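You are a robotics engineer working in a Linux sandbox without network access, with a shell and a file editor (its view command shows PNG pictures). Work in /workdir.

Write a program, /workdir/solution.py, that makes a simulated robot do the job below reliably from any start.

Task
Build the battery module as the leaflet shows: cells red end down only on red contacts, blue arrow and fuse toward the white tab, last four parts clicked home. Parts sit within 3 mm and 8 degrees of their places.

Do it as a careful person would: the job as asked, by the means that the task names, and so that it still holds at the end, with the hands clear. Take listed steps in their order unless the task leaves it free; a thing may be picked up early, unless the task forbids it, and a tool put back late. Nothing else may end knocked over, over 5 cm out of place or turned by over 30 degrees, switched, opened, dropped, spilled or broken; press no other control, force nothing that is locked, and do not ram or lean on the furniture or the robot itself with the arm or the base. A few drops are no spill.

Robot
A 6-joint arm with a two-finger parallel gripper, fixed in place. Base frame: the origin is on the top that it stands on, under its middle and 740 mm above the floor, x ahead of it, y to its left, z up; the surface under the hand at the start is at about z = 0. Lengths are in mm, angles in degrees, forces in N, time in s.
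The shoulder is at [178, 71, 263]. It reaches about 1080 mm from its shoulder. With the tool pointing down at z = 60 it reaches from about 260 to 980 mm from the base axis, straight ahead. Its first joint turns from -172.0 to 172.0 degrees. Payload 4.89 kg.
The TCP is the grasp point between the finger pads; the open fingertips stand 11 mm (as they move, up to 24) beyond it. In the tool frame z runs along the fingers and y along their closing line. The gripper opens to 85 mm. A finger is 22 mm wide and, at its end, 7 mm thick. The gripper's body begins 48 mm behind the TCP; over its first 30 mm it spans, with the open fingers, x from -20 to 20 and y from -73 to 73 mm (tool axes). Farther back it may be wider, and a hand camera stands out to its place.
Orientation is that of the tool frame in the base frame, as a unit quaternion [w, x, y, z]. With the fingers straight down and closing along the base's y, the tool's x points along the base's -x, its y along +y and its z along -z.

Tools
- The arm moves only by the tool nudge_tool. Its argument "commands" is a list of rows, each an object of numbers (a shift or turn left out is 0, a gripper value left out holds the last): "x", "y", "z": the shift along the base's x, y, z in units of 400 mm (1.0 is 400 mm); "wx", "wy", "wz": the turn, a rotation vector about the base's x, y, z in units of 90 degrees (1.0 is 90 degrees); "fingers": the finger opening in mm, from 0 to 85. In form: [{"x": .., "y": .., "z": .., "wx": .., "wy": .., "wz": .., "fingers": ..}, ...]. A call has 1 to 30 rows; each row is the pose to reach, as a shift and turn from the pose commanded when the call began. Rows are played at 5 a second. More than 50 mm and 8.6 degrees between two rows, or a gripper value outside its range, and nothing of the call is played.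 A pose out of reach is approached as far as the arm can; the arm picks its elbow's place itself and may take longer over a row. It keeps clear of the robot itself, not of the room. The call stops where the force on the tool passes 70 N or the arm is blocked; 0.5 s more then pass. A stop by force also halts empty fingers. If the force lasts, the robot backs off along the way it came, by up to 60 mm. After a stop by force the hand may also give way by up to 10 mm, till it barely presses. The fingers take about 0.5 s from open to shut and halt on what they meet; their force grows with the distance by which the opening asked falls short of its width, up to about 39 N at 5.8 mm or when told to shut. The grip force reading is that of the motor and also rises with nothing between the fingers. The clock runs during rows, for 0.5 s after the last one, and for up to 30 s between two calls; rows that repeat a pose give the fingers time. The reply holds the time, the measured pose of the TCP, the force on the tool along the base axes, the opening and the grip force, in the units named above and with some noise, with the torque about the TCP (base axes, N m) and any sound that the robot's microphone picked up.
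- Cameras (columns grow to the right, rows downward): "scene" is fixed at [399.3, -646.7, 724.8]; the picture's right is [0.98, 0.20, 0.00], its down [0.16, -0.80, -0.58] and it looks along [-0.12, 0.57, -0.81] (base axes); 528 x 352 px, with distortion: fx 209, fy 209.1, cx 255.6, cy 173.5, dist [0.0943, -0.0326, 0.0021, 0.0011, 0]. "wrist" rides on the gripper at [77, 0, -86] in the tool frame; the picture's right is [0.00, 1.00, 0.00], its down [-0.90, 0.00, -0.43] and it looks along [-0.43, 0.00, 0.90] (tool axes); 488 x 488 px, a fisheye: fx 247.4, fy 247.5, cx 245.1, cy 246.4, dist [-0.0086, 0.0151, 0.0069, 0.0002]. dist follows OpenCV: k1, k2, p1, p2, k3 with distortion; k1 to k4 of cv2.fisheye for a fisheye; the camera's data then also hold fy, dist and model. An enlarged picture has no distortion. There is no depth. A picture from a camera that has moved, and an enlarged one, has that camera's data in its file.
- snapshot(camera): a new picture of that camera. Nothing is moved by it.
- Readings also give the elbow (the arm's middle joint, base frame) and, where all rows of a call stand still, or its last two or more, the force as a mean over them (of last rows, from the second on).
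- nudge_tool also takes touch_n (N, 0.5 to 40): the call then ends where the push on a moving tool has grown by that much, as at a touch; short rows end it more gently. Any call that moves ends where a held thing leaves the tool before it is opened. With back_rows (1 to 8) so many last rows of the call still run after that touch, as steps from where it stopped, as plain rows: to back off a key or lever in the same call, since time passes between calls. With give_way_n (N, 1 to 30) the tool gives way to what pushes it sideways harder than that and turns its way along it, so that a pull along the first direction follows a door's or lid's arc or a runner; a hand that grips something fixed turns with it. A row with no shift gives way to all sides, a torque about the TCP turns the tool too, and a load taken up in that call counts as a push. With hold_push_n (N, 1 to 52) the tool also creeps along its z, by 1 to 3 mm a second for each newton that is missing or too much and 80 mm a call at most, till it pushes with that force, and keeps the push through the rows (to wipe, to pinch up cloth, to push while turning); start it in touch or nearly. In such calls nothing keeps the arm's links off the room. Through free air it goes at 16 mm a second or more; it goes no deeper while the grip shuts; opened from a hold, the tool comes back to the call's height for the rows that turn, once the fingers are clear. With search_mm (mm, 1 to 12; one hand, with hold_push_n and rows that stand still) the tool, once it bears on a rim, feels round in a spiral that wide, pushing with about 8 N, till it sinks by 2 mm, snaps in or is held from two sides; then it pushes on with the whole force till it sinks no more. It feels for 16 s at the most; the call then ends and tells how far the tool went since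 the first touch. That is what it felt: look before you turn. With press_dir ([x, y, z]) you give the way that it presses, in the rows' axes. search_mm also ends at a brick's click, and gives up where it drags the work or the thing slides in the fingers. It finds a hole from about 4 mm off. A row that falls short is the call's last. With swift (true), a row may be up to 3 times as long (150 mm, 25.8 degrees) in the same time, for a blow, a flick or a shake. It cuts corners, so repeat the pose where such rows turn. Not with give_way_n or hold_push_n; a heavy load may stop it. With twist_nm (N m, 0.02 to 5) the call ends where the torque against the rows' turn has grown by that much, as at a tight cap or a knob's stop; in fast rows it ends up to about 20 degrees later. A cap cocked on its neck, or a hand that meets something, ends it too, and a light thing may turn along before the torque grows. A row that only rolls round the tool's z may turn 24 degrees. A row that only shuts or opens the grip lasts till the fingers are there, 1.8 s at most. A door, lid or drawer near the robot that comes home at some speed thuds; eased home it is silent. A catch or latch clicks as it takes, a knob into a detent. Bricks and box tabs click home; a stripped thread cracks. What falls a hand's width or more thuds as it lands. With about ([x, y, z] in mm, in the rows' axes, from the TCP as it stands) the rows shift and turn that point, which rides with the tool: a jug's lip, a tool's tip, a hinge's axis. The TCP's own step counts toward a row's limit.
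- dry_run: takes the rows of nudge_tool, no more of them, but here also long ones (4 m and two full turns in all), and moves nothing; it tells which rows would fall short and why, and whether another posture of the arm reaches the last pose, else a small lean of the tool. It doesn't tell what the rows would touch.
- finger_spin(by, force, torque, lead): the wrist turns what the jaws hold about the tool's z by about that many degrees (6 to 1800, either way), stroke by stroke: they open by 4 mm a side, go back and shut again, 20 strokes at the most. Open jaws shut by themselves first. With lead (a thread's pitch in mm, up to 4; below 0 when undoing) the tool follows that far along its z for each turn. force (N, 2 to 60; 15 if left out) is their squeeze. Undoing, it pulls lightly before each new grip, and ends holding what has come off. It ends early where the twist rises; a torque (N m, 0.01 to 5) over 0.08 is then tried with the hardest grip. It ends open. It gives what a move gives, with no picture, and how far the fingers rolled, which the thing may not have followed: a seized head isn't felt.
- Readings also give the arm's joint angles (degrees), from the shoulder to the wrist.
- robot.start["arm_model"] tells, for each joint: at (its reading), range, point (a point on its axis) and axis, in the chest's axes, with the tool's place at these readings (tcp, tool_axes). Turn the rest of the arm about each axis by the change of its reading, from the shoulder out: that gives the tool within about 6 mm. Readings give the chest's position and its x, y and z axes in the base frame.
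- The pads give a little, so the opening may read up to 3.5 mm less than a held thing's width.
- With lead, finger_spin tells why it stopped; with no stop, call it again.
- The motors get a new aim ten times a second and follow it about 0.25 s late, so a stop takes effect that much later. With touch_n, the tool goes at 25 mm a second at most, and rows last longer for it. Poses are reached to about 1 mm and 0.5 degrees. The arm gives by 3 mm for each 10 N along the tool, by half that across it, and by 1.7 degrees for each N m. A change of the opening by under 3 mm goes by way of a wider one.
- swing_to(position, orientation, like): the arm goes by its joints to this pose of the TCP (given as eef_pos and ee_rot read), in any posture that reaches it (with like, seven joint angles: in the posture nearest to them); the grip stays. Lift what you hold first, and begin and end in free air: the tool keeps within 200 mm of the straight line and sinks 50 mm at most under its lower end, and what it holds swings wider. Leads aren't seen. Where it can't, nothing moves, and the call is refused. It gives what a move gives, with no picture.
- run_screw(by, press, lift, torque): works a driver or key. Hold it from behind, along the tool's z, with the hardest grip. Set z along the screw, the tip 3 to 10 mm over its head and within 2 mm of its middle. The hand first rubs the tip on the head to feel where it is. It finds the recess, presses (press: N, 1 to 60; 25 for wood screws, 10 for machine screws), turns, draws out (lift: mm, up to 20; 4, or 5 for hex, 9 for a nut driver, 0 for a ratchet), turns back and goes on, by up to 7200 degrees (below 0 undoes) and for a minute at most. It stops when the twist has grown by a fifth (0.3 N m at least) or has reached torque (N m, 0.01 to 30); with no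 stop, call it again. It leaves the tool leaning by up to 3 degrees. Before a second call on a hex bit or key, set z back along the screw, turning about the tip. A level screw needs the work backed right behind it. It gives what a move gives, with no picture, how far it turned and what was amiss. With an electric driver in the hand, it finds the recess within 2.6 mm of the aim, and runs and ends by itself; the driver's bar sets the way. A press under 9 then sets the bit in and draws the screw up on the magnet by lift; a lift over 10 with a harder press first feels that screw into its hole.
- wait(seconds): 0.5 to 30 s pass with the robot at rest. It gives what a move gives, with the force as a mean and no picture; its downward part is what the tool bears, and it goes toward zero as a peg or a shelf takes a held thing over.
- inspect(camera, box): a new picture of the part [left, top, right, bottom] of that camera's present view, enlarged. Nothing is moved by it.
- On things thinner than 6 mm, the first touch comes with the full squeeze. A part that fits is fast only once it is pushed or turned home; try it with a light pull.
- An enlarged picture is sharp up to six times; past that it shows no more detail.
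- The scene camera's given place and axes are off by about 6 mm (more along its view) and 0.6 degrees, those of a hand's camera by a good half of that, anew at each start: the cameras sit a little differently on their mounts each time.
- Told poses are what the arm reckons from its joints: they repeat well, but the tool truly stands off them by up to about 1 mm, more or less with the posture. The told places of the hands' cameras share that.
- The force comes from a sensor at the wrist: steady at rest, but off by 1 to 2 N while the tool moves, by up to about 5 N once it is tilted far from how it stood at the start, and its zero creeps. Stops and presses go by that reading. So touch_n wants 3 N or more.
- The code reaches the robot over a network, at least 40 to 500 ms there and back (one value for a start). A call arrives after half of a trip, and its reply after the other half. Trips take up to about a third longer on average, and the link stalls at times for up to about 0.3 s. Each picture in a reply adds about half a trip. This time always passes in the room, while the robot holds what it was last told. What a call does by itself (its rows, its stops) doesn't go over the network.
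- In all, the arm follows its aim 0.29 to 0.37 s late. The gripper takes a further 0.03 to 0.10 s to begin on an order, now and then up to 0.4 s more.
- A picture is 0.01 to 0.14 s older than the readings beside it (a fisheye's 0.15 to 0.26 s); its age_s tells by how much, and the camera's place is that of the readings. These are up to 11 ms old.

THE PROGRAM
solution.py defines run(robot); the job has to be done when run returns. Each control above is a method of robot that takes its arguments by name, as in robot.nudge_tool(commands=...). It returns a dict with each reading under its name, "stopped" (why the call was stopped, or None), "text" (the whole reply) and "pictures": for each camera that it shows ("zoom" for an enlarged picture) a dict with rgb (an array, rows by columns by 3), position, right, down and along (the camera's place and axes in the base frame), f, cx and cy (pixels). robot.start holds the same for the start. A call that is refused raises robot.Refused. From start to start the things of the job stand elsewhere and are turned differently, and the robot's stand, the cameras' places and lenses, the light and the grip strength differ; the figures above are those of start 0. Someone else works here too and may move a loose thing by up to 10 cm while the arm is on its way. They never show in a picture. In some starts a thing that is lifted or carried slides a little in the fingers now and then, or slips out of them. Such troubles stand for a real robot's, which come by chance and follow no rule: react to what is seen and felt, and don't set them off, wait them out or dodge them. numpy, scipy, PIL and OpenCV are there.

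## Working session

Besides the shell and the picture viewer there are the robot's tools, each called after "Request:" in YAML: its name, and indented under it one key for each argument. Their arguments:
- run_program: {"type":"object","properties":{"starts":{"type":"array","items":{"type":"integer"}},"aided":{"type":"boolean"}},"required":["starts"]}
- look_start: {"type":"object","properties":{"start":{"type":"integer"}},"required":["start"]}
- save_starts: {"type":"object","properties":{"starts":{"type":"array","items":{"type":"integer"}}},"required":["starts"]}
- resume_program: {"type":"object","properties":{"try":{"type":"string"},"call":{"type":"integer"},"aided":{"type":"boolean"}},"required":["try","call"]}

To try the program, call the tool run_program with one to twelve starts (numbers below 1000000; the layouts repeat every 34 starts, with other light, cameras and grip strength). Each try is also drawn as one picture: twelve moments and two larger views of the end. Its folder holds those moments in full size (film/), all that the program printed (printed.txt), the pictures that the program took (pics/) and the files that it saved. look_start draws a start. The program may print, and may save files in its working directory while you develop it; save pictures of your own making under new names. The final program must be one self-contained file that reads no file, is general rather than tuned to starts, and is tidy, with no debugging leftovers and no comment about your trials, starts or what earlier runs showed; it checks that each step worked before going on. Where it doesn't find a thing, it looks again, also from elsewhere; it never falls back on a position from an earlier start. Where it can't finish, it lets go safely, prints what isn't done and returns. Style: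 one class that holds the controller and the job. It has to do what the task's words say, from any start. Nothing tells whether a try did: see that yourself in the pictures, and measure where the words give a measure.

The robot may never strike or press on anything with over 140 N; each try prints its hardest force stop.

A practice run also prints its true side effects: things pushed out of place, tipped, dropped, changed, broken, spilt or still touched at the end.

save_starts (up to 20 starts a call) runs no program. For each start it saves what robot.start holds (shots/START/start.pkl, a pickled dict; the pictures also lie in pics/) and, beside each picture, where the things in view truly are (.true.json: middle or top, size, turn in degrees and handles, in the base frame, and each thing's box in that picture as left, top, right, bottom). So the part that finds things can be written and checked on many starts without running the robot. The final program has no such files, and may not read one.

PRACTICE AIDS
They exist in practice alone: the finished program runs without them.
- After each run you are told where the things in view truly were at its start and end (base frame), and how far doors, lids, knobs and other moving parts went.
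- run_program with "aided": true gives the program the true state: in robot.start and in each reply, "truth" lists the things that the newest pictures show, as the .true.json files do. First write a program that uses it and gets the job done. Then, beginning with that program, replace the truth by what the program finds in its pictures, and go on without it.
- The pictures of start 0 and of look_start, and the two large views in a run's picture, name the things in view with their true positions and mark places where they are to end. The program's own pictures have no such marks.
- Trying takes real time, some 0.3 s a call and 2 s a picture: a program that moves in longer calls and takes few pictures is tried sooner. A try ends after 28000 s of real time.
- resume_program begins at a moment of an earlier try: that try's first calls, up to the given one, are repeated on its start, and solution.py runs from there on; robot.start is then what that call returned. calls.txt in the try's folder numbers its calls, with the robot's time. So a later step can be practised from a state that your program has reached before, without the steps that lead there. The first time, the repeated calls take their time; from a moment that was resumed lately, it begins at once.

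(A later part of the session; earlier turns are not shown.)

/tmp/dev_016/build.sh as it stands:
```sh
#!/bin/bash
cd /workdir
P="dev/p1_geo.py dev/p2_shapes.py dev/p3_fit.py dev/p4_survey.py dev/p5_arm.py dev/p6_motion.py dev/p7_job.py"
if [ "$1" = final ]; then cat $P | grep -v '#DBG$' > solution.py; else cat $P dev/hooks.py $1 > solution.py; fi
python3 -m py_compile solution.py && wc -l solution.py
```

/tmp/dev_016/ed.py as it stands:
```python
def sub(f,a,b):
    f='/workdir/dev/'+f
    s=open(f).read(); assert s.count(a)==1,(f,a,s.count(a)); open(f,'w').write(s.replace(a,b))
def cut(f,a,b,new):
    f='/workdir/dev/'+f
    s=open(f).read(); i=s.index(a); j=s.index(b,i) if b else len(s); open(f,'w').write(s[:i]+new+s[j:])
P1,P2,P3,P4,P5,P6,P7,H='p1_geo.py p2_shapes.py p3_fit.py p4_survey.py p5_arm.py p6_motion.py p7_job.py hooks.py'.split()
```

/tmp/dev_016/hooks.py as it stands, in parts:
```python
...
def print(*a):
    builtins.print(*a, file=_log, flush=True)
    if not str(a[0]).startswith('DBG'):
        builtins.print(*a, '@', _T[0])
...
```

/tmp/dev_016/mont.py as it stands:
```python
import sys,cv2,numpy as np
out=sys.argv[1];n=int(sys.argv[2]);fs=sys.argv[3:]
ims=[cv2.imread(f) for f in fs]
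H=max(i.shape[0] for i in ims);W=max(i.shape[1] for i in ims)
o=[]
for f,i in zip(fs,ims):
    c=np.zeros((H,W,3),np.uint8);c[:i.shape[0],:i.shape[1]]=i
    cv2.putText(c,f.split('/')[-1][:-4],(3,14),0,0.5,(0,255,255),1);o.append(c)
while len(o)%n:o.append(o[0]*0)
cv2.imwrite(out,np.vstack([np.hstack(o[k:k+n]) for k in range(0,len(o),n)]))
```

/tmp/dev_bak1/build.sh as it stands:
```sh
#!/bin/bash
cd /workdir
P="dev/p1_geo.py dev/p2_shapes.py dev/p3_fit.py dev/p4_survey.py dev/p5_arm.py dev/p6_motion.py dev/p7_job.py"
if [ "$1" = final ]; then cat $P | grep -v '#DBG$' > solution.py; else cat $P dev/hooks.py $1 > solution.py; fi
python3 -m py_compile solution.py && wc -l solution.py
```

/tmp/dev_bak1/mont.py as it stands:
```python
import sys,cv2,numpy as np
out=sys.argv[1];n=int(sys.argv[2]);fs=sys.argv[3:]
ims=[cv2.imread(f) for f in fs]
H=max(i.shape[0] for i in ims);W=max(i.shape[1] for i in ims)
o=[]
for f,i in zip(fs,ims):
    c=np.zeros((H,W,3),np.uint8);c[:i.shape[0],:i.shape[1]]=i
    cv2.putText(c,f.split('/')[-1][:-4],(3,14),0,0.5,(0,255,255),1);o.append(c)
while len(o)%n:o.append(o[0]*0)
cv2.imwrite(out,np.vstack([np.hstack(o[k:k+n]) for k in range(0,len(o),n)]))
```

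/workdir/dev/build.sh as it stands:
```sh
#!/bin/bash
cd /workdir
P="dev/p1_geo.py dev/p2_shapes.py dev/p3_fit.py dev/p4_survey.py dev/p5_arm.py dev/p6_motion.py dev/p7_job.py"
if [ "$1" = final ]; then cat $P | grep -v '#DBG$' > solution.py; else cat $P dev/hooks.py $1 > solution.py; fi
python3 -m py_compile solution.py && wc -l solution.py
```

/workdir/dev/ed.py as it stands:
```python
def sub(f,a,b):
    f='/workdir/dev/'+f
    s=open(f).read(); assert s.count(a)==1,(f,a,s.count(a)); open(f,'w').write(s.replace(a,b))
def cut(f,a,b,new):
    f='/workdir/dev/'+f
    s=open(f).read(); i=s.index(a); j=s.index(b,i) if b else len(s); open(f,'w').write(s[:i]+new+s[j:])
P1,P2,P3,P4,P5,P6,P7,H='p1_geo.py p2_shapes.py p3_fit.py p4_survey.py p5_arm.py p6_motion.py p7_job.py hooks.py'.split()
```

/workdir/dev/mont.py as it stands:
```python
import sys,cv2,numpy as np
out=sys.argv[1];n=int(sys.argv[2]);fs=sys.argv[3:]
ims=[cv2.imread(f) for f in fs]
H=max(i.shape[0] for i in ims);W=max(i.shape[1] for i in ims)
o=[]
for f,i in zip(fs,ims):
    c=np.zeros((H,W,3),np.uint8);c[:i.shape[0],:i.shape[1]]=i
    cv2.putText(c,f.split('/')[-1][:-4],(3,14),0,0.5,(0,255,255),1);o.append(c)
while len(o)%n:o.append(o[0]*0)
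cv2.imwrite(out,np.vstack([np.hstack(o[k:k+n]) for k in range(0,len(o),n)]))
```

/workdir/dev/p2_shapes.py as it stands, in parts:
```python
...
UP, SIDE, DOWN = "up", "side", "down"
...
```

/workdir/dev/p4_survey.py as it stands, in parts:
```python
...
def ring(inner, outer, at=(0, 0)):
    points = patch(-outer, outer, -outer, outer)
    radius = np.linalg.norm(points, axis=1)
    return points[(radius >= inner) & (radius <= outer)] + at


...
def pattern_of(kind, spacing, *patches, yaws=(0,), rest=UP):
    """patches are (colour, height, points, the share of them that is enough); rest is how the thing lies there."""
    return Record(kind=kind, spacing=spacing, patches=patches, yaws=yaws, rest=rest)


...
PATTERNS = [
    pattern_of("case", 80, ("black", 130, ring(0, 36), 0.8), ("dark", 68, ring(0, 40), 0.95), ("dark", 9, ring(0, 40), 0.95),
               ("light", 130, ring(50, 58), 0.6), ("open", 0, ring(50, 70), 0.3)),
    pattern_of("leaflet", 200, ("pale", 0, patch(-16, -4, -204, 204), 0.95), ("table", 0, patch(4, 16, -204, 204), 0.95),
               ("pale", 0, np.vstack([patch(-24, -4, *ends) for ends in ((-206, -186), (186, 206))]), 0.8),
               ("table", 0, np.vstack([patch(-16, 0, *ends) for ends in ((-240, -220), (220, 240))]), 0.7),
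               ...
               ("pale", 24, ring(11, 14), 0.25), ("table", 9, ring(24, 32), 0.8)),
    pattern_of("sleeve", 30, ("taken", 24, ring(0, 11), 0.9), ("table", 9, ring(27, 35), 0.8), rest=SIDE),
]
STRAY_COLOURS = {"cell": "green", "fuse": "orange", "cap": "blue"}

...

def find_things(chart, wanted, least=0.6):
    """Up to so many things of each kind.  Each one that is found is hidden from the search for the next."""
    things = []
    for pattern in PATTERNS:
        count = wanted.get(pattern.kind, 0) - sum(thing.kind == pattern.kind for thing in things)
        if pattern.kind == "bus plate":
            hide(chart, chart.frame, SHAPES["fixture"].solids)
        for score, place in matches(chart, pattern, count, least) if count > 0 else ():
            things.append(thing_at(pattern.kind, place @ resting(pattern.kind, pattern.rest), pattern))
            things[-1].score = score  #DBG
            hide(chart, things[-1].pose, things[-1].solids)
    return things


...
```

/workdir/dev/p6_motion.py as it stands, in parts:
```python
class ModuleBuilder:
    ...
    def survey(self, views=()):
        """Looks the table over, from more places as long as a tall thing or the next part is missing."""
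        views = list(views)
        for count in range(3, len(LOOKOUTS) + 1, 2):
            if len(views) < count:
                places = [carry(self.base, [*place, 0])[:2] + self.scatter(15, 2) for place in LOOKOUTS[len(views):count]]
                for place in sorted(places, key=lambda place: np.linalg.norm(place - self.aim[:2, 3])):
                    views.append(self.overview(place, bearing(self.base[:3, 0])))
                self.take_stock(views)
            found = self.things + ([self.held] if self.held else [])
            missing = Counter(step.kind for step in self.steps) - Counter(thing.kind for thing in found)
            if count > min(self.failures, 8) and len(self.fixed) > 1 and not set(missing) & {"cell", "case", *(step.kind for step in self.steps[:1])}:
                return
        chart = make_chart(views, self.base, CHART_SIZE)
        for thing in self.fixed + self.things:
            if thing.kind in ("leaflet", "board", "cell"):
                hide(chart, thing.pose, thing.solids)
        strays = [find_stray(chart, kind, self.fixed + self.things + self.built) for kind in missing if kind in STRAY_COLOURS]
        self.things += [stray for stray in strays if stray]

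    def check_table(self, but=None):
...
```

```bash
cd /workdir; cat > /tmp/e1.py <<'E'
exec(open('/workdir/dev/ed.py').read())
sub(P4,'''    pattern_of("sleeve", 30, ("taken", 24, ring(0, 11), 0.9), ("table", 9, ring(27, 35), 0.8), rest=SIDE),
]
''',''']
FALLEN_SLEEVE = pattern_of("sleeve", 30, ("taken", 24, ring(0, 11), 0.9), ("table", 9, ring(27, 35), 0.8), rest=SIDE)
''')
sub(P4,'def find_things(chart, wanted, least=0.6):','def find_things(chart, wanted, least=0.6, patterns=PATTERNS):')
sub(P4,'    for pattern in PATTERNS:\n        count','    for pattern in patterns:\n        count')
sub(P6,'''        self.things += [stray for stray in strays if stray]
''','''        self.things += [stray for stray in strays if stray] + find_things(self.chart, missing, patterns=[FALLEN_SLEEVE])
''')
E
python3 /tmp/e1.py && dev/build.sh && python3 - <<'E'
used=[0,8,9,35,37,39,40,45,48,50,51,55,56,58,61,64,66,100,101,103,105,107,108,113,116,118,119,123,124,129,132]
print({u:u%34 for u in used})
for L in (14,16,21,22,28,11,27,1,9,23,24,32,33,29,3,30): print(L, [n for n in range(136,240) if n%34==L])
E
for d in runs/016*; do echo $d $(( ${d##*start} % 34 )) $(tail -1 $d/printed.txt | cut -c1-100) $(grep -c Trouble $d/log.txt); done
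```

```text
1731 solution.py
{0: 0, 8: 8, 9: 9, 35: 1, 37: 3, 39: 5, 40: 6, 45: 11, 48: 14, 50: 16, 51: 17, 55: 21, 56: 22, 58: 24, 61: 27, 64: 30, 66: 32, 100: 32, 101: 33, 103: 1, 105: 3, 107: 5, 108: 6, 113: 11, 116: 14, 118: 16, 119: 17, 123: 21, 124: 22, 129: 27, 132: 30}
14 [150, 184, 218]
16 [152, 186, 220]
21 [157, 191, 225]
22 [158, 192, 226]
28 [164, 198, 232]
11 [147, 181, 215]
27 [163, 197, 231]
1 [137, 171, 205, 239]
9 [145, 179, 213]
23 [159, 193, 227]
24 [160, 194, 228]
32 [168, 202, 236]
33 [169, 203, 237]
29 [165, 199, 233]
3 [139, 173, 207]
30 [166, 200, 234]
runs/016_start103 1 The module is built. @ 887.6 4
runs/016_start105 3 Given up, as too many tries have failed. Not done: cell, bus plate, sleeve, board, cap, fuse, case, 9
runs/016_start107 5 The module is built. @ 918.4 1
runs/016_start108 6 Given up, as too many tries have failed. Not done: cell, bus plate, sleeve, board, cap, fuse, case, 14
runs/016_start113 11 Given up, as too many tries have failed. Not done: cell, bus plate, sleeve, board, cap, fuse, case, 7
runs/016_start116 14 Given up, as too many tries have failed. Not done: fuse, case, lid. @ 764.3 12
runs/016_start118 16 Given up, as too many tries have failed. Not done: fuse, case, lid. @ 794.5 9
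runs/016_start119 17 The module is built. @ 1168.6 9
runs/016_start123 21 Given up, as too many tries have failed. Not done: fuse, case, lid. @ 775.2 8
runs/016_start124 22 Given up, as too many tries have failed. Not done: lid. @ 948.3 9
runs/016_start129 27 The module is built. @ 968.7 1
runs/016_start132 30 The module is built. @ 772.9 0
```

Request:
run_program:
  starts: [105,108,113,116,118,123,124,164,145,159,160,165]
  aided: true

```text
start 105: the program ran to its end; ended at 927 s after 657 calls; force stops 0; side effects: none; picture: runs/017_start105/film.png
truly, at the start (base frame, mm): green battery cell middle [1012.0, -262.0, 33.0], turned 37.0 degrees; green battery cell middle [870.0, -256.0, 39.0], turned 146.0 degrees; green battery cell middle [818.0, -259.0, 39.0], turned 169.0 degrees; green battery cell middle [712.0, -360.0, 13.0], turned -100.0 degrees; green battery cell middle [893.0, -47.0, 33.0], turned 110.0 degrees; green battery cell middle [842.0, -202.0, 39.0], turned -122.0 degrees; green battery cell middle [790.0, -204.0, 39.0], turned -99.0 degrees; bus plate middle [504.0, -423.0, 27.0], turned 3.0 degrees; spacer sleeve middle [498.0, -156.0, 13.0], turned 166.0 degrees; guard board middle [584.0, -4.0, 10.0], turned 107.0 degrees; retainer cap middle [578.0, -131.0, 9.0], turned 29.0 degrees; orange fuse middle [385.0, -149.0, 5.0], turned -134.0 degrees; module case middle [807.0, -370.0, 68.0], turned -123.0 degrees; module lid middle [315.0, -401.0, 7.0], turned -80.0 degrees; fuse block middle [345.0, -245.0, 9.0], turned 180.0 degrees; board rest middle [450.0, -310.0, 5.0], turned 180.0 degrees
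truly, at the end (base frame, mm): module case middle [600.0, -261.0, 92.0], turned -124.0 degrees; module lid middle [601.0, -261.0, 161.0], turned -90.0 degrees; contact base middle [600.0, -257.0, 22.0], turned -180.0 degrees; board rest middle [450.0, -310.0, 5.0], turned 180.0 degrees; cell rack middle [843.0, -230.0, 9.0], turned -177.0 degrees; fuse block middle [345.0, -245.0, 9.0], turned 180.0 degrees; module leaflet middle [639.0, -597.0, 133.0], turned 179.0 degrees
Trouble: the cell has left the fingers. @ 423.7
Trouble: the cell does not sit in its place. @ 447.2
Trouble: a part has popped out. @ 741.9
The module is built. @ 924.0

start 108: the program ran to its end; ended at 961 s after 564 calls; force stops 0; side effects: none; picture: runs/017_start108/film.png
truly, at the start (base frame, mm): green battery cell middle [899.0, -280.0, 33.0], turned -92.0 degrees; green battery cell middle [852.0, -195.0, 39.0], turned 133.0 degrees; green battery cell middle [801.0, -186.0, 39.0], turned 156.0 degrees; green battery cell middle [727.0, -334.0, 33.0], turned -171.0 degrees; green battery cell middle [888.0, -144.0, 39.0], turned -158.0 degrees; green battery cell middle [837.0, -135.0, 39.0], turned -135.0 degrees; green battery cell middle [785.0, -126.0, 39.0], turned -112.0 degrees; bus plate middle [495.0, -82.0, 27.0], turned -52.0 degrees; spacer sleeve middle [313.0, -156.0, 13.0], turned 84.0 degrees; guard board middle [366.0, -431.0, 10.0], turned -165.0 degrees; retainer cap middle [284.0, -408.0, 9.0], turned -178.0 degrees; orange fuse middle [468.0, -242.0, 10.0], turned 2.0 degrees; module case middle [524.0, -404.0, 68.0], turned 0.0 degrees; module lid middle [195.0, -459.0, 7.0], turned -9.0 degrees
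truly, at the end (base frame, mm): module case middle [549.0, -260.0, 92.0], turned 15.0 degrees; module lid middle [549.0, -260.0, 161.0], turned 105.0 degrees; contact base middle [549.0, -257.0, 22.0], turned 180.0 degrees; board rest middle [400.0, -310.0, 5.0], turned 180.0 degrees; fuse block middle [295.0, -245.0, 9.0], turned 180.0 degrees; module leaflet middle [538.0, -604.0, 133.0], turned 177.0 degrees; cell rack middle [832.0, -163.0, 9.0], turned 170.0 degrees
Trouble: the cap has left the fingers. @ 672.3
Trouble: the cap does not sit in its place. @ 698.1
The module is built. @ 956.7

start 113: the program ran to its end; ended at 837 s after 562 calls; force stops 0; side effects: none; picture: runs/017_start113/film.png
truly, at the start (base frame, mm): green battery cell middle [851.0, -292.0, 33.0], turned -119.0 degrees; green battery cell middle [826.0, -203.0, 39.0], turned 143.0 degrees; green battery cell middle [774.0, -203.0, 39.0], turned 166.0 degrees; green battery cell middle [533.0, -332.0, 33.0], turned -74.0 degrees; green battery cell middle [813.0, -19.0, 33.0], turned 121.0 degrees; green battery cell middle [800.0, -147.0, 39.0], turned -125.0 degrees; green battery cell middle [706.0, -278.0, 33.0], turned -106.0 degrees; bus plate middle [417.0, -92.0, 27.0], turned -37.0 degrees; spacer sleeve middle [406.0, -394.0, 13.0], turned -69.0 degrees; guard board middle [608.0, -29.0, 10.0], turned -152.0 degrees; retainer cap middle [482.0, -403.0, 9.0], turned 93.0 degrees; orange fuse middle [315.0, -131.0, 5.0], turned 102.0 degrees; module case middle [749.0, -377.0, 68.0], turned 86.0 degrees; module lid middle [180.0, -168.0, 7.0], turned -8.0 degrees; board rest middle [400.0, -260.0, 5.0], turned 180.0 degrees; contact base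 middle [550.0, -206.0, 22.0], turned 180.0 degrees
truly, at the end (base frame, mm): module case middle [550.0, -210.0, 92.0], turned 92.0 degrees; module lid middle [550.0, -210.0, 161.0], turned 90.0 degrees; contact base middle [550.0, -207.0, 22.0], turned 180.0 degrees; board rest middle [400.0, -260.0, 5.0], turned 180.0 degrees; fuse block middle [295.0, -195.0, 9.0], turned 180.0 degrees; cell rack middle [800.0, -175.0, 9.0], turned -180.0 degrees; module leaflet middle [595.0, -548.0, 133.0], turned -177.0 degrees
Trouble: the cell has left the fingers. @ 426.7
The module is built. @ 834.0

start 116: the program ran to its end; ended at 1156 s after 811 calls; force stops 0; side effects: none; picture: runs/017_start116/film.png
truly, at the start (base frame, mm): green battery cell middle [798.0, -241.0, 33.0], turned 157.0 degrees; green battery cell middle [676.0, -303.0, 39.0], turned 143.0 degrees; green battery cell middle [644.0, -382.0, 33.0], turned -24.0 degrees; green battery cell middle [523.0, -323.0, 33.0], turned 153.0 degrees; green battery cell middle [702.0, -247.0, 39.0], turned -148.0 degrees; green battery cell middle [554.0, -99.0, 33.0], turned -22.0 degrees; green battery cell middle [493.0, -139.0, 33.0], turned 95.0 degrees; bus plate middle [351.0, -137.0, 27.0], turned 28.0 degrees; spacer sleeve middle [234.0, -246.0, 13.0], turned 37.0 degrees; guard board middle [248.0, -359.0, 16.0], turned 34.0 degrees; retainer cap middle [48.0, -517.0, 9.0], turned -51.0 degrees; orange fuse middle [55.0, -241.0, 5.0], turned 158.0 degrees; module case middle [541.0, -413.0, 68.0], turned -158.0 degrees; module lid middle [48.0, -392.0, 7.0], turned -168.0 degrees; board rest middle [206.0, -375.0, 5.0], turned 177.0 degrees; module leaflet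 middle [486.0, -606.0, 133.0], turned 173.0 degrees
truly, at the end (base frame, mm): green battery cell middle [377.0, -325.0, 48.0], turned -20.0 degrees; green battery cell middle [376.0, -298.0, 48.0], turned 143.0 degrees; green battery cell middle [423.0, -324.0, 48.0], turned 117.0 degrees; green battery cell middle [399.0, -338.0, 48.0], turned 82.0 degrees; bus plate middle [399.0, -313.0, 100.0], turned -179.0 degrees; guard board middle [399.0, -312.0, 121.0], turned -179.0 degrees; retainer cap middle [399.0, -313.0, 123.0], turned -93.0 degrees; orange fuse middle [398.0, -287.0, 132.0], turned -179.0 degrees; module case middle [590.0, -453.0, 43.0], turned -125.0 degrees; module lid middle [48.0, -392.0, 7.0], turned -168.0 degrees; board rest middle [205.0, -374.0, 5.0], turned 178.0 degrees; fuse block middle [145.0, -295.0, 9.0], turned 180.0 degrees; module leaflet middle [486.0, -606.0, 133.0], turned 173.0 degrees
Trouble: the cell has left the fingers. @ 283.4
Trouble: the case has left the fingers. @ 738.0
Trouble: the case does not sit in its place. @ 787.1
Trouble: no case is to be seen. @ 826.4
Trouble: no case is to be seen. @ 866.0
Trouble: no case is to be seen. @ 905.8
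Trouble: there is no clear way. @ 933.1
Trouble: there is no clear way. @ 972.5
Trouble: no case is to be seen. @ 1014.2
Trouble: there is no clear way. @ 1046.9
Trouble: no case is to be seen. @ 1089.9
Trouble: there is no clear way. @ 1125.8
Trouble: there is no clear way. @ 1150.5
Given up, as too many tries have failed.  Not done: case, lid. @ 1150.5

start 118: the program ran to its end; ended at 1418 s after 967 calls; force stops 0; side effects: none; picture: runs/017_start118/film.png
truly, at the start (base frame, mm): green battery cell middle [184.0, -360.0, 33.0], turned -28.0 degrees; green battery cell middle [364.0, -284.0, 39.0], turned -33.0 degrees; green battery cell middle [416.0, -280.0, 39.0], turned -10.0 degrees; green battery cell middle [632.0, -153.0, 33.0], turned -87.0 degrees; green battery cell middle [342.0, -342.0, 39.0], turned 36.0 degrees; green battery cell middle [429.0, -509.0, 33.0], turned -164.0 degrees; green battery cell middle [407.0, -412.0, 33.0], turned -114.0 degrees; bus plate middle [762.0, -385.0, 27.0], turned 42.0 degrees; spacer sleeve middle [871.0, -119.0, 13.0], turned -89.0 degrees; guard board middle [973.0, -286.0, 10.0], turned -93.0 degrees; retainer cap middle [859.0, -381.0, 9.0], turned 51.0 degrees; orange fuse middle [835.0, -255.0, 7.0], turned -156.0 degrees; module case middle [425.0, -149.0, 68.0], turned 85.0 degrees; module lid middle [769.0, -141.0, 7.0], turned -179.0 degrees; cell rack middle [392.0, -310.0, 9.0], turned 4.0 degrees
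truly, at the end (base frame, mm): green battery cell middle [601.0, -291.0, 48.0], turned 10.0 degrees; green battery cell middle [600.0, -317.0, 48.0], turned -45.0 degrees; green battery cell middle [601.0, -264.0, 48.0], turned 65.0 degrees; green battery cell middle [624.0, -305.0, 48.0], turned -105.0 degrees; green battery cell middle [624.0, -277.0, 48.0], turned -62.0 degrees; green battery cell middle [577.0, -278.0, 48.0], turned 116.0 degrees; green battery cell middle [577.0, -304.0, 48.0], turned -126.0 degrees; bus plate middle [525.0, -126.0, 40.0], turned 11.0 degrees; guard board middle [524.0, -119.0, 20.0], turned 8.0 degrees; module case middle [441.0, -255.0, 57.0], turned 148.0 degrees; module lid middle [769.0, -141.0, 7.0], turned -179.0 degrees; cell rack middle [392.0, -310.0, 9.0], turned 4.0 degrees
Trouble: the cell has left the fingers. @ 388.6
Trouble: the cell does not sit in its place. @ 417.2
Trouble: the fingers missed the sleeve. @ 587.7
Trouble: the fuse could not be gripped as it is needed. @ 805.4
Trouble: a part has popped out. @ 1020.9
Trouble: the case is not to be made out in the hand. @ 1086.6
Trouble: the case is not to be made out in the hand. @ 1102.9
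Trouble: the case is not to be made out in the hand. @ 1125.6
Trouble: the case is not to be made out in the hand. @ 1149.0
Trouble: the case has left the fingers. @ 1154.7
Trouble: no case is to be seen. @ 1192.9
Trouble: no case is to be seen. @ 1237.4
Trouble: no case is to be seen. @ 1281.8
Trouble: no case is to be seen. @ 1325.4
Trouble: no case is to be seen. @ 1367.1
Trouble: no case is to be seen. @ 1412.5
Given up, as too many tries have failed.  Not done: case, lid. @ 1412.5

start 123: the program ran to its end; ended at 1298 s after 682 calls; force stops 0; side effects: lfp on the floor; picture: runs/017_start123/film.png
truly, at the start (base frame, mm): green battery cell middle [900.0, -195.0, 33.0], turned -72.0 degrees; green battery cell middle [720.0, -191.0, 39.0], turned 163.0 degrees; green battery cell middle [671.0, -208.0, 39.0], turned -174.0 degrees; green battery cell middle [498.0, -482.0, 33.0], turned -153.0 degrees; green battery cell middle [726.0, -129.0, 39.0], turned -128.0 degrees; green battery cell middle [652.0, -88.0, 13.0], turned -153.0 degrees; green battery cell middle [593.0, -165.0, 39.0], turned -105.0 degrees; bus plate middle [443.0, -135.0, 27.0], turned 139.0 degrees; spacer sleeve middle [82.0, -397.0, 13.0], turned 177.0 degrees; guard board middle [406.0, -454.0, 10.0], turned -169.0 degrees; retainer cap middle [374.0, -230.0, 9.0], turned 114.0 degrees; orange fuse middle [225.0, -278.0, 7.0], turned 3.0 degrees; module case middle [750.0, -468.0, 68.0], turned -80.0 degrees; module lid middle [223.0, -528.0, 7.0], turned -146.0 degrees
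truly, at the end (base frame, mm): green battery cell middle [523.0, -324.0, 48.0], turned -130.0 degrees; green battery cell middle [476.0, -324.0, 48.0], turned 18.0 degrees; green battery cell middle [523.0, -297.0, 48.0], turned 141.0 degrees; green battery cell middle [476.0, -297.0, 48.0], turned -143.0 degrees; green battery cell middle [500.0, -284.0, 48.0], turned 91.0 degrees; green battery cell middle [499.0, -338.0, 48.0], turned -120.0 degrees; bus plate middle [443.0, -135.0, 27.0], turned 139.0 degrees; spacer sleeve middle [82.0, -397.0, 13.0], turned 177.0 degrees; guard board middle [406.0, -454.0, 10.0], turned -169.0 degrees; retainer cap middle [374.0, -230.0, 9.0], turned 114.0 degrees; orange fuse middle [225.0, -278.0, 7.0], turned 3.0 degrees; module case middle [750.0, -468.0, 68.0], turned -80.0 degrees; module lid middle [223.0, -528.0, 7.0], turned -146.0 degrees; cell rack middle [687.0, -174.0, 9.0], turned -161.0 degrees
Trouble: the cell has left the fingers. @ 160.8
Trouble: the cell has been moved. @ 293.0
Trouble: the cell has left the fingers. @ 556.0
Trouble: no cell is to be seen. @ 649.9
Trouble: no cell is to be seen. @ 702.6
Trouble: no cell is to be seen. @ 758.8
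Trouble: no cell is to be seen. @ 816.5
Trouble: no cell is to be seen. @ 873.3
Trouble: no cell is to be seen. @ 933.3
Trouble: no cell is to be seen. @ 993.6
Trouble: no cell is to be seen. @ 1052.8
Trouble: no cell is to be seen. @ 1114.3
Trouble: no cell is to be seen. @ 1170.9
Trouble: no cell is to be seen. @ 1231.6
Trouble: no cell is to be seen. @ 1286.8
Given up, as too many tries have failed.  Not done: cell, bus plate, sleeve, board, cap, fuse, case, lid. @ 1286.8

start 124: the program ran to its end; ended at 1834 s after 1078 calls; force stops 0; side effects: none; picture: runs/017_start124/film.png
truly, at the start (base frame, mm): green battery cell middle [514.0, 23.0, 33.0], turned 159.0 degrees; green battery cell middle [404.0, -15.0, 13.0], turned -44.0 degrees; green battery cell middle [393.0, -99.0, 39.0], turned -62.0 degrees; green battery cell middle [439.0, -274.0, 33.0], turned -62.0 degrees; green battery cell middle [323.0, -233.0, 33.0], turned -169.0 degrees; green battery cell middle [334.0, -117.0, 39.0], turned 7.0 degrees; green battery cell middle [403.0, -342.0, 33.0], turned -63.0 degrees; bus plate middle [556.0, -458.0, 27.0], turned 114.0 degrees; spacer sleeve middle [637.0, -560.0, 13.0], turned -158.0 degrees; guard board middle [713.0, -417.0, 15.0], turned -122.0 degrees; retainer cap middle [767.0, -194.0, 9.0], turned 2.0 degrees; orange fuse middle [812.0, -407.0, 5.0], turned -155.0 degrees; module case middle [666.0, -116.0, 68.0], turned 116.0 degrees; module lid middle [975.0, -423.0, 7.0], turned 61.0 degrees; contact base middle [570.0, -278.0, 22.0], turned -45.0 degrees; cell rack middle [355.0, -98.0, 9.0], turned -48.0 degrees
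truly, at the end (base frame, mm): module case middle [573.0, -276.0, 92.0], turned 99.0 degrees; module lid middle [573.0, -276.0, 161.0], turned 75.0 degrees; contact base middle [571.0, -278.0, 22.0], turned -45.0 degrees; board rest middle [714.0, -345.0, 5.0], turned -46.0 degrees; cell rack middle [355.0, -98.0, 9.0], turned -48.0 degrees; module leaflet middle [856.0, -56.0, 133.0], turned -42.0 degrees; fuse block middle [826.0, -439.0, 9.0], turned -67.0 degrees
Trouble: the cell has left the fingers. @ 448.9
Trouble: the cell has left the fingers. @ 507.6
Trouble: the cell has left the fingers. @ 544.0
Trouble: the cell does not sit in its place. @ 582.3
Trouble: the sleeve has left the fingers. @ 707.3
Trouble: the sleeve does not sit in its place. @ 739.0
Trouble: there is no clear way. @ 862.1
Trouble: there is no clear way. @ 916.9
Trouble: there is no clear way. @ 978.0
Trouble: there is no clear way. @ 1052.8
Trouble: there is no clear way. @ 1141.9
Trouble: there is no clear way. @ 1230.2
Trouble: there is no clear way. @ 1321.9
Trouble: the sleeve has left the fingers. @ 1369.7
Trouble: the lid has left the fingers. @ 1763.2
The module is built. @ 1829.8

start 164: the program ran to its end; ended at 950 s after 547 calls; force stops 0; side effects: none; picture: runs/017_start164/film.png
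truly, at the start (base frame, mm): green battery cell middle [539.0, -20.0, 33.0], turned -35.0 degrees; green battery cell middle [401.0, -26.0, 39.0], turned -101.0 degrees; green battery cell middle [424.0, -72.0, 39.0], turned -78.0 degrees; green battery cell middle [751.0, -143.0, 33.0], turned -143.0 degrees; green battery cell middle [339.0, -28.0, 39.0], turned -32.0 degrees; green battery cell middle [362.0, -74.0, 39.0], turned -9.0 degrees; green battery cell middle [597.0, -88.0, 33.0], turned 48.0 degrees; bus plate middle [465.0, -261.0, 27.0], turned 96.0 degrees; spacer sleeve middle [644.0, -387.0, 13.0], turned -176.0 degrees; guard board middle [877.0, -283.0, 10.0], turned 53.0 degrees; retainer cap middle [537.0, -315.0, 9.0], turned 123.0 degrees; orange fuse middle [633.0, -490.0, 5.0], turned -131.0 degrees; module case middle [503.0, 134.0, 68.0], turned 26.0 degrees; module lid middle [1025.0, -274.0, 7.0], turned -33.0 degrees
truly, at the end (base frame, mm): module case middle [644.0, -205.0, 92.0], turned -9.0 degrees; module lid middle [644.0, -205.0, 161.0], turned -120.0 degrees; contact base middle [641.0, -208.0, 22.0], turned -45.0 degrees; board rest middle [785.0, -276.0, 5.0], turned -45.0 degrees; fuse block middle [813.0, -396.0, 9.0], turned -45.0 degrees; module leaflet middle [877.0, 41.0, 133.0], turned -38.0 degrees; cell rack middle [387.0, -61.0, 9.0], turned -64.0 degrees
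The module is built. @ 945.5

start 145: the program ran to its end; ended at 726 s after 526 calls; force stops 0; side effects: none; picture: runs/017_start145/film.png
truly, at the start (base frame, mm): green battery cell middle [857.0, -283.0, 33.0], turned -94.0 degrees; green battery cell middle [713.0, -249.0, 39.0], turned 144.0 degrees; green battery cell middle [661.0, -250.0, 39.0], turned 167.0 degrees; green battery cell middle [550.0, -262.0, 17.0], turned 84.0 degrees; green battery cell middle [799.0, -133.0, 13.0], turned 166.0 degrees; green battery cell middle [686.0, -193.0, 39.0], turned -124.0 degrees; green battery cell middle [531.0, -59.0, 33.0], turned 29.0 degrees; bus plate middle [447.0, -111.0, 27.0], turned -77.0 degrees; spacer sleeve middle [227.0, -82.0, 13.0], turned -34.0 degrees; guard board middle [427.0, -409.0, 10.0], turned -54.0 degrees; retainer cap middle [228.0, -148.0, 9.0], turned 120.0 degrees; orange fuse middle [312.0, -151.0, 5.0], turned 0.0 degrees; module case middle [692.0, -422.0, 68.0], turned -114.0 degrees; module lid middle [128.0, -353.0, 7.0], turned 74.0 degrees; module leaflet middle [393.0, -597.0, 133.0], turned 179.0 degrees; contact base middle [450.0, -256.0, 22.0], turned 180.0 degrees
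truly, at the end (base frame, mm): module case middle [450.0, -260.0, 92.0], turned -125.0 degrees; module lid middle [450.0, -260.0, 161.0], turned 75.0 degrees; contact base middle [450.0, -257.0, 22.0], turned -180.0 degrees; board rest middle [300.0, -310.0, 5.0], turned 180.0 degrees; cell rack middle [686.0, -221.0, 9.0], turned -179.0 degrees; fuse block middle [195.0, -245.0, 9.0], turned 180.0 degrees; module leaflet middle [393.0, -597.0, 133.0], turned 179.0 degrees
The module is built. @ 722.6

start 159: the program ran to its end; ended at 1107 s after 738 calls; force stops 0; side effects: none; picture: runs/017_start159/film.png
truly, at the start (base frame, mm): green battery cell middle [936.0, -215.0, 33.0], turned -133.0 degrees; green battery cell middle [802.0, -226.0, 13.0], turned 23.0 degrees; green battery cell middle [754.0, -300.0, 33.0], turned -137.0 degrees; green battery cell middle [550.0, -399.0, 33.0], turned 44.0 degrees; green battery cell middle [779.0, -102.0, 39.0], turned -127.0 degrees; green battery cell middle [730.0, -120.0, 39.0], turned -104.0 degrees; green battery cell middle [682.0, -138.0, 39.0], turned -81.0 degrees; bus plate middle [469.0, -148.0, 27.0], turned 173.0 degrees; spacer sleeve middle [393.0, -381.0, 13.0], turned -2.0 degrees; guard board middle [672.0, -396.0, 10.0], turned -8.0 degrees; retainer cap middle [250.0, -414.0, 9.0], turned 23.0 degrees; orange fuse middle [164.0, -229.0, 5.0], turned 133.0 degrees; module case middle [912.0, -378.0, 68.0], turned 124.0 degrees; module lid middle [278.0, -335.0, 7.0], turned 179.0 degrees; board rest middle [400.0, -310.0, 5.0], turned 180.0 degrees; fuse block middle [295.0, -245.0, 9.0], turned 180.0 degrees
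truly, at the end (base frame, mm): green battery cell middle [550.0, -233.0, 48.0], turned -60.0 degrees; green battery cell middle [574.0, -248.0, 48.0], turned 174.0 degrees; green battery cell middle [526.0, -247.0, 48.0], turned 57.0 degrees; green battery cell middle [573.0, -274.0, 48.0], turned -41.0 degrees; green battery cell middle [527.0, -275.0, 48.0], turned 94.0 degrees; green battery cell middle [550.0, -288.0, 48.0], turned -96.0 degrees; bus plate middle [550.0, -260.0, 100.0], turned -180.0 degrees; guard board middle [551.0, -259.0, 121.0], turned -180.0 degrees; retainer cap middle [551.0, -260.0, 124.0], turned 78.0 degrees; orange fuse middle [859.0, -234.0, 5.0], turned -172.0 degrees; module case middle [912.0, -378.0, 68.0], turned 124.0 degrees; module lid middle [278.0, -335.0, 7.0], turned 179.0 degrees; cell rack middle [740.0, -146.0, 9.0], turned -159.0 degrees; contact base middle [550.0, -257.0, 22.0], turned -180.0 degrees
Trouble: a part has popped out. @ 637.6
Trouble: a part has popped out. @ 733.9
Trouble: there is no clear way. @ 745.0
Trouble: there is no clear way. @ 766.4
Trouble: there is no clear way. @ 787.3
Trouble: there is no clear way. @ 815.2
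Trouble: there is no clear way. @ 844.8
Trouble: there is no clear way. @ 891.1
Trouble: there is no clear way. @ 935.2
Trouble: there is no clear way. @ 981.6
Trouble: there is no clear way. @ 1032.9
Trouble: there is no clear way. @ 1077.0
Given up, as too many tries have failed.  Not done: fuse, case, lid. @ 1077.0
Trouble: there is no clear way. @ 1083.7

start 160: the program ran to its end; ended at 768 s after 532 calls; force stops 0; side effects: none; picture: runs/017_start160/film.png
truly, at the start (base frame, mm): green battery cell middle [971.0, -388.0, 33.0], turned 112.0 degrees; green battery cell middle [816.0, -128.0, 39.0], turned 126.0 degrees; green battery cell middle [766.0, -113.0, 39.0], turned 149.0 degrees; green battery cell middle [445.0, -221.0, 33.0], turned -39.0 degrees; green battery cell middle [857.0, -82.0, 39.0], turned -165.0 degrees; green battery cell middle [807.0, -67.0, 39.0], turned -142.0 degrees; green battery cell middle [758.0, -52.0, 39.0], turned -119.0 degrees; bus plate middle [515.0, -103.0, 27.0], turned -48.0 degrees; spacer sleeve middle [262.0, -337.0, 13.0], turned 91.0 degrees; guard board middle [379.0, -67.0, 10.0], turned 153.0 degrees; retainer cap middle [384.0, -165.0, 9.0], turned -135.0 degrees; orange fuse middle [189.0, -209.0, 5.0], turned -4.0 degrees; module case middle [790.0, -364.0, 68.0], turned 137.0 degrees; module lid middle [164.0, -324.0, 7.0], turned 139.0 degrees; contact base middle [550.0, -256.0, 22.0], turned 180.0 degrees; board rest middle [400.0, -310.0, 5.0], turned 180.0 degrees
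truly, at the end (base frame, mm): module case middle [550.0, -260.0, 92.0], turned 138.0 degrees; module lid middle [550.0, -260.0, 161.0], turned -90.0 degrees; contact base middle [550.0, -257.0, 22.0], turned 180.0 degrees; board rest middle [400.0, -310.0, 5.0], turned 180.0 degrees; fuse block middle [295.0, -245.0, 9.0], turned 180.0 degrees; module leaflet middle [478.0, -613.0, 133.0], turned -178.0 degrees; cell rack middle [799.0, -94.0, 9.0], turned 163.0 degrees
Trouble: the cap is not where it was seen. @ 555.0
The module is built. @ 764.8

start 165: the program ran to its end; ended at 1029 s after 551 calls; force stops 0; side effects: none; picture: runs/017_start165/film.png
truly, at the start (base frame, mm): green battery cell middle [916.0, -403.0, 33.0], turned -107.0 degrees; green battery cell middle [799.0, -255.0, 39.0], turned 160.0 degrees; green battery cell middle [652.0, -460.0, 33.0], turned -135.0 degrees; green battery cell middle [479.0, -468.0, 33.0], turned -64.0 degrees; green battery cell middle [807.0, -194.0, 39.0], turned -131.0 degrees; green battery cell middle [757.0, -209.0, 39.0], turned -108.0 degrees; green battery cell middle [544.0, -177.0, 33.0], turned -135.0 degrees; bus plate middle [301.0, -217.0, 27.0], turned -5.0 degrees; spacer sleeve middle [493.0, -109.0, 13.0], turned 33.0 degrees; guard board middle [392.0, -383.0, 19.0], turned 116.0 degrees; retainer cap middle [142.0, -462.0, 9.0], turned 15.0 degrees; orange fuse middle [75.0, -290.0, 5.0], turned -65.0 degrees; module case middle [765.0, -401.0, 68.0], turned -54.0 degrees; module lid middle [221.0, -391.0, 7.0], turned 178.0 degrees; contact base middle [500.0, -306.0, 22.0], turned 180.0 degrees; cell rack middle [766.0, -236.0, 9.0], turned -163.0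 degrees
truly, at the end (base frame, mm): module case middle [500.0, -310.0, 92.0], turned -71.0 degrees; module lid middle [500.0, -310.0, 161.0], turned -105.0 degrees; contact base middle [500.0, -307.0, 22.0], turned -180.0 degrees; board rest middle [350.0, -360.0, 5.0], turned -180.0 degrees; module leaflet middle [463.0, -628.0, 133.0], turned -173.0 degrees; fuse block middle [245.0, -295.0, 9.0], turned 180.0 degrees; cell rack middle [765.0, -235.0, 9.0], turned -163.0 degrees
The module is built. @ 1024.5
```

```bash
cd /workdir; sed -n '/STEP 11/,$p' runs/017_start118/log.txt | cut -c1-230 | head -120
```

```text
DBG STEP 11 fuse t 729.4
DBG 73 t732 locate fuse 0.85 [ 835.7 -255.7    4.3] tilt 92.1 [0.72] | true-est [-0.7  0.7  2.7] tilt 90 yaw -156.0
DBG grip fuse lean 0 room 2.35 suits False open 46.8
DBG 74 t736 locate fuse 0.86 [ 835.6 -255.1    6. ] tilt 92.1 [0.64] | true-est [-0.6  0.1  1. ] tilt 90 yaw -156.0
DBG squeeze gap 32.7 F [-1.  -0.3  2.3] off [-0.6 -0.4  0.5]
DBG 75 t759 locate fuse 0.97 [ 629.1 -477.3    4.5] tilt 90.0 [0.97] | true-est [-0.1  0.3  0.5] tilt 90 yaw 180.0
DBG grip fuse lean 0 room 3.0 suits False open 43
DBG 76 t763 locate fuse 0.88 [ 629.3 -477.2    4.5] tilt 90.0 [0.88] | true-est [-0.3  0.2  0.5] tilt 90 yaw 180.0
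DBG squeeze gap 28.9 F [-0.7 -0.4 -0.3] off [-0.5  0.9 -0.1]
DBG 77 t773 in hand fuse 0.82 [ 630.4 -478.2   48.4] tilt 90.8 [-0.9  0.4  1.5] [-0.  -0.8  0.2] | true-est [-0.4  1.2  1.6] tilt 90 yaw 180.0
DBG 78 t784 locate fuse 0.93 [ 629.9 -474.9    4.5] tilt 90.0 [0.93] | true-est [-0.9 -0.1  0.5] tilt 90 yaw -179.0
DBG grip fuse lean 0 room 3.0 suits False open 43
DBG 79 t786 locate fuse 0.87 [ 629.8 -475.1    4.5] tilt 90.0 [0.87] | true-est [-0.8  0.1  0.5] tilt 90 yaw -179.0
DBG squeeze gap 29.3 F [-0.7 -0.5  0.5] off [ 0.2 -0.3  0.6]
DBG 80 t796 in hand fuse 0.81 [ 630. -478.   48.] tilt 85.2 [-1.1  0.6  2.5] [-0.2  4.6  0.5] | true-est [-1.  1.  1.] tilt 89 yaw 179.0
Trouble: the fuse could not be gripped as it is needed.
DBG stock [] missing {}
DBG STEP 11 fuse t 819.0
DBG 81 t825 locate fuse 0.95 [ 629.7 -476.2    4.5] tilt 90.0 [0.95] | true-est [-0.7  0.2  0.5] tilt 90 yaw -180.0
DBG grip fuse lean 0 room 3.0 suits False open 43
DBG 82 t828 locate fuse 0.94 [ 629.6 -476.2    4.5] tilt 90.0 [0.94] | true-est [-0.6  0.2  0.5] tilt 90 yaw -180.0
DBG squeeze gap 28.9 F [-0.6 -0.2  0. ] off [-0.6 -0.3  0.1]
DBG 83 t839 in hand fuse 0.81 [ 507.1 -503.8   49.1] tilt 92.3 [-1.4 -1.   0. ] [-0.1  2.5 -0. ] | true-est [-1.1 -0.2  0.9] tilt 90 yaw 135.0
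DBG 84 t850 locate fuse 0.92 [ 504.4 -504.8    4.5] tilt 90.0 [0.92] | true-est [-0.4 -0.2  0.5] tilt 90 yaw 135.0
DBG grip fuse lean 38 room 2.14 suits True open 43
DBG 85 t856 locate fuse 0.84 [ 504.4 -504.8    4.5] tilt 90.0 [0.84] | true-est [-0.4 -0.2  0.5] tilt 90 yaw 135.0
DBG squeeze gap 28.9 F [-0.2  0.9 -0.8] off [ 0.1 -0.6 -0.6]
DBG 86 t869 in hand fuse 0.75 [ 601.7 -314.7  160.9] tilt 1.5 [ 0.6  0.6 -1.2] [0.  1.3 0.1] | true-est [-0.7  0.7 -1.9] tilt 0 yaw 180.0
DBG creep 6.7 [-0.6 -1.6 -0.2]
DBG creep 6.0 [-0.5 -1.9 -0.3]
DBG creep 5.2 [-0.3 -1.8 -0.4]
DBG creep 5.2 [-0.1 -1.6 -0.2]
DBG creep 4.3 [-0.5 -1.4 -0.1]
DBG creep 3.4 [-0.4 -1.4  0.2]
DBG creep 2.8 [-0.5 -1.4  1. ]
DBG creep 2.3 [-0.3 -1.7  1.7]
DBG creep 1.8 [-0.4 -1.5  2.1]
DBG creep -0.3 [-0.7 -1.4  2.1]
DBG felt [ 0.3 -0.4  7.7] [-0.7 -1.4  0.5] False
DBG creep 13.4 [-0.4 -1.5  2.2]
DBG creep 13.4 [-0.5 -1.4  2.3]
DBG creep 12.6 [-0.7 -1.4  4.3]
DBG creep 12.1 [-1.  -1.4  5.4]
DBG creep 12.2 [-0.2 -2.3  5.3]
DBG creep 11.0 [-0.7 -1.6  6.9]
DBG creep 10.6 [-1.4 -3.   8.3]
DBG creep 9.3 [-0.3 -1.3  6.3]
DBG heard: snap 2 nudge_tool
DBG creep 8.2 [ 0.2 -2.2  6.1]
DBG 87 t895 built fuse 0.96 [ 601.9 -313.   132.3] tilt 1.0 [0.6 0.3 0.7] [-1.  -0.1 -0.2] | true-est [-0.9 -0.   0.7] tilt 1 yaw 180.0
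DBG under board 0.43 [ 0.4  2.3 -0. ] [  1.2   4.  110.9] -0.0
DBG STEP 12 case t 895.4
DBG 88 t898 locate case 0.52 [ 425.4 -149.4   68. ] tilt 0.0 [0.52] | true-est [-0.4  0.4  0. ] tilt 0 yaw 85.0
DBG grip case lean 0 room 3.0 suits True open 17
DBG 89 t901 locate case 0.58 [ 425.5 -149.4   68. ] tilt 0.0 [0.58] | true-est [-0.5  0.4  0. ] tilt 0 yaw 85.0
DBG squeeze gap 3.0 F [-0.9 -0.5  1. ] off [ 0.4  0.2 -0.2]
DBG 90 t912 in hand case 0.52 [ 600.3 -291.4  235.5] tilt 0.4 [-1.3  0.6  0.6] [-0.4 -0.2  0.1] | true-est [-0.3  0.4  0.5] tilt 0 yaw 82.0
DBG felt [ 1.2  3.7 60.4] [-0.9 -0.8  0.8] True
DBG 91 t925 in hand case 0.61 [ 602.  -285.7  226.7] tilt 1.1 [0.6 0.1 0.7] [0.4 0.4 0. ] | true-est [-1.   0.7  1.3] tilt 1 yaw 82.0
DBG felt [ 1.1  3.4 54.9] [-1.  -0.1  1.2] True
DBG felt [ 1.4  3.6 54.6] [-0.9 -0.3  1.2] True
DBG felt [ 0.9  3.5 58. ] [-0.3 -0.5 -0.8] True
DBG felt [ 1.4  3.6 59.5] [-1.1  0.2  1.4] True
DBG felt [ 0.8  3.8 57.9] [-0.3  0.  -0.9] True
DBG felt [-0.3  0.7  6. ] [-0.2  0.9 -1. ] True
DBG felt [  1.5   2.8 101. ] [-1.1 -0.4  1.7] True
DBG heard: pop 1 nudge_tool
DBG felt [  1.1   4.4 100.1] [-0.7 -0.2 -0.4] True
Trouble: a part has popped out.
DBG stock [] missing {}
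DBG 92 t1041 in hand case 0.53 [ 600.2 -471.5  109.3] tilt 0.5 [ 0.7 -1.7  4.1] [ 0.6  0.2 -0.1] | true-est [-0.2  0.5  0.7] tilt 0 yaw -97.0
DBG STEP 12 case t 1050.2
DBG creep 11.2 [-0.7 -0.6  0. ]
DBG creep 11.2 [-0.5 -0.4  0.2]
DBG creep 10.0 [-0.3  0.1  0. ]
DBG creep 8.9 [-0.7  0.  -0.5]
DBG creep 7.9 [-0.6 -0.3  0.2]
DBG creep 7.9 [-0.9 -0.3  0. ]
DBG creep 6.9 [-0.6 -0.4 -0.1]
DBG creep 6.6 [-0.6 -0.8  2.4]
DBG creep 6.5 [-0.9 -0.1  4.7]
DBG creep 6.5 [-0.8 -0.1  4.9]
DBG creep 6.2 [-1.4  0.1  6.6]
DBG creep 6.1 [-0.8 -0.4  8.8]
DBG creep 6.1 [-0.8  0.   9. ]
DBG heard: snap 2 nudge_tool
DBG creep 5.1 [-1.8 -0.9  9.3]
DBG 93 t1072 locate case 0.58 [ 600.3 -470.4   68. ] tilt 0.0 [0.58] | true-est [-0.3  0.4  0. ] tilt 0 yaw -98.0
DBG grip case lean 0 room 3.0 suits True open 17
DBG 94 t1075 locate case 0.57 [ 600.1 -470.3   68. ] tilt 0.0 [0.57] | true-est [-0.1  0.3  0. ] tilt 0 yaw -98.0
DBG squeeze gap 3.0 F [-0.8 -0.3  0. ] off [-0.1  0.6 -0.3]
DBG 95 t1087 in hand case 0.10 [ 602.8 -285.9  217.4] tilt 5.0 [-10.   -0.4  19.5] [ 0.1 -4.5  0.1] | true-est [  8.2 -11.1  -4.4] tilt 10 yaw -82.0
Trouble: the case is not to be made out in the hand.
DBG stock [] missing {}
DBG 96 t1103 in hand case 0.09 [ 629.8 -468.6  112.6] tilt 1.3 [-3.  -0.8  0.3] [ 0.2 -1.   0.1] | true-est [ 12.2  -3.4 -23.6] tilt 10 yaw -51.0
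Trouble: the case is not to be made out in the hand.
DBG stock [] missing {}
DBG stock [('rack', 394, -310, 0.83)] missing {}
DBG 97 t1126 in hand case 0.09 [ 629.8 -469.2  113.2] tilt 0.4 [-2.1 -0.8  0.3] [ 0.2 -0.3  0.2] | true-est [ 11.2  -2.8 -23.2] tilt 9 yaw -51.0
Trouble: the case is not to be made out in the hand.
DBG stock [('fuse block', 874, -259, 0.73)] missing {}
DBG stock [('fuse block', 871, -259, 0.83)] missing {}
DBG 98 t1149 in hand case 0.10 [ 570.1 -468.6  113.7] tilt 1.2 [-3.2 -1.1 -0.3] [ 0.3 -1.2  0.1] | true-est [ 10.9  -2.4 -23.7] tilt 9 yaw -51.0
Trouble: the case is not to be made out in the hand.
DBG heard: thud 2 nudge_tool
DBG reply 1154.7 [ 549.1 -280.3  340.5] [ 0.5 -0.5  1.2] 0.0 ['heard: thud', 'stopped in row 4: the held thing left the tool; the commanded pose is now the measured one']
Trouble: the case has left the fingers.
DBG stock [('rack', 394, -310, 0.58)] missing {'case': 1}
DBG stock [('rack', 394, -310, 0.51)] missing {'case': 1}
DBG stock [('rack', 394, -310, 0.53)] missing {'case': 1}
DBG stock [('rack', 394, -310, 0.54)] missing {'case': 1}
DBG STEP 12 case t 1192.9
Trouble: no case is to be seen.
DBG stock [('rack', 394, -310, 0.62)] missing {'case': 1}
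DBG stock [('rack', 394, -310, 0.58)] missing {'case': 1}
DBG stock [('rack', 394, -310, 0.59)] missing {'case': 1}
DBG dry run falls short 0 0 [ 140.2 -206.9  340. ]
DBG dry run falls short 0 0 [ 140.2 -206.9  340. ]
DBG dry run falls short 25 0 [ 140.2 -206.9  340. ]
DBG dry run falls short 25 0 [ 140.2 -206.9  340. ]
```

```bash
cd /workdir; R=runs/017_start118; grep -n "built\|under" $R/log.txt | cut -c1-200 | tail -12; python3 dev/mont.py dev/m.png 3 $(ls $R/d0{68,69,72,87,90,91}.jpg 2>/dev/null); ls $R | tr '\n' ' ' | cut -c1-600
```

```text
82:DBG 39 t417 built cell 0.28 [ 574.8 -275.1   48. ] tilt 179.1 [-2.   1.6 -0.4] [0.  0.9 0. ] | true-est [  2.2 -27.9  -0. ] tilt 0 yaw -127.0
99:DBG 47 t511 built cell 0.92 [ 576.8 -276.1   49.4] tilt 179.8 [-0.6  0.6  1. ] [-0.  -0.2 -1.2] | true-est [-0.8  0.1 -1.4] tilt 180 yaw 116.0
107:DBG 51 t542 built cell 0.86 [ 600.7 -290.3   48.9] tilt 0.4 [-0.  -0.2  0.5] [-0.4  0.1 -0. ] | true-est [-0.7  0.3 -0.9] tilt 0 yaw 10.0
115:DBG 55 t572 built bus plate 0.80 [ 601.4 -289.9   98.7] tilt 0.3 [0.6 0.5 0.5] [ 0.2  0.3 -0.2] | true-est [-1.4 -0.1  1.3] tilt 0 yaw 0.0
130:DBG 61 t631 built sleeve 0.79 [ 601.3 -289.9   98.1] tilt 0.1 [0.1 0.  0.2] [ 0.1 -0.1 -0.1] | true-est [-0.3 -0.1 -0.1] tilt 0 yaw -109.0
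131:DBG under bus plate 0.84 [ 0.3 -0.1 -0.1] [ 0.9  0.4 72.8] -0.2
144:DBG 68 t691 built board 0.81 [ 601.2 -288.7  120.9] tilt 0.2 [-0.3  1.3  0.1] [ 0.  -0.2  0.4] | true-est [-1.2  0.7  0.1] tilt 0 yaw 0.0
145:DBG under bus plate 0.85 [-0.2  1.   0. ] [ 0.6  1.4 72.9] -0.4
165:DBG 72 t729 built cap 0.93 [ 601.7 -288.2  123.6] tilt 0.5 [0.5 0.3 1.3] [-0.5  0.1 -0. ] | true-est [-0.7  0.2 -0.6] tilt 0 yaw 112.0
166:DBG under board 0.92 [0.2 0.1 0. ] [  0.8   1.7 110.9] 0.1
216:DBG 87 t895 built fuse 0.96 [ 601.9 -313.   132.3] tilt 1.0 [0.6 0.3 0.7] [-1.  -0.1 -0.2] | true-est [-0.9 -0.   0.7] tilt 1 yaw 180.0
217:DBG under board 0.43 [ 0.4  2.3 -0. ] [  1.2   4.  110.9] -0.0
calls.txt d001.jpg d002.jpg d002.pkl d003.jpg d003.pkl d004.jpg d004.pkl d005.jpg d006.jpg d006.pkl d007.jpg d007.pkl d008.jpg d008.pkl d009.jpg d010.jpg d010.pkl d011.jpg d011.pkl d012.jpg d012.pkl d013.jpg d014.jpg d014.pkl d015.jpg d015.pkl d016.jpg d016.pkl d017.jpg d017.pkl d018.jpg d019.jpg d019.pkl d020.jpg d020.pkl d021.jpg d021.pkl d022.jpg d023.jpg d023.pkl d024.jpg d024.pkl d025.jpg d025.pkl d026.jpg d026.pkl d027.jpg d028.jpg d028.pkl d029.jpg d029.pkl d030.jpg d030.pkl d031.jpg d032.jpg d032.pkl d033.jpg d033.pkl d034.jpg d034.pkl d035.jpg d035.pkl d036.jpg d037.jpg d037.pkl d038.
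```

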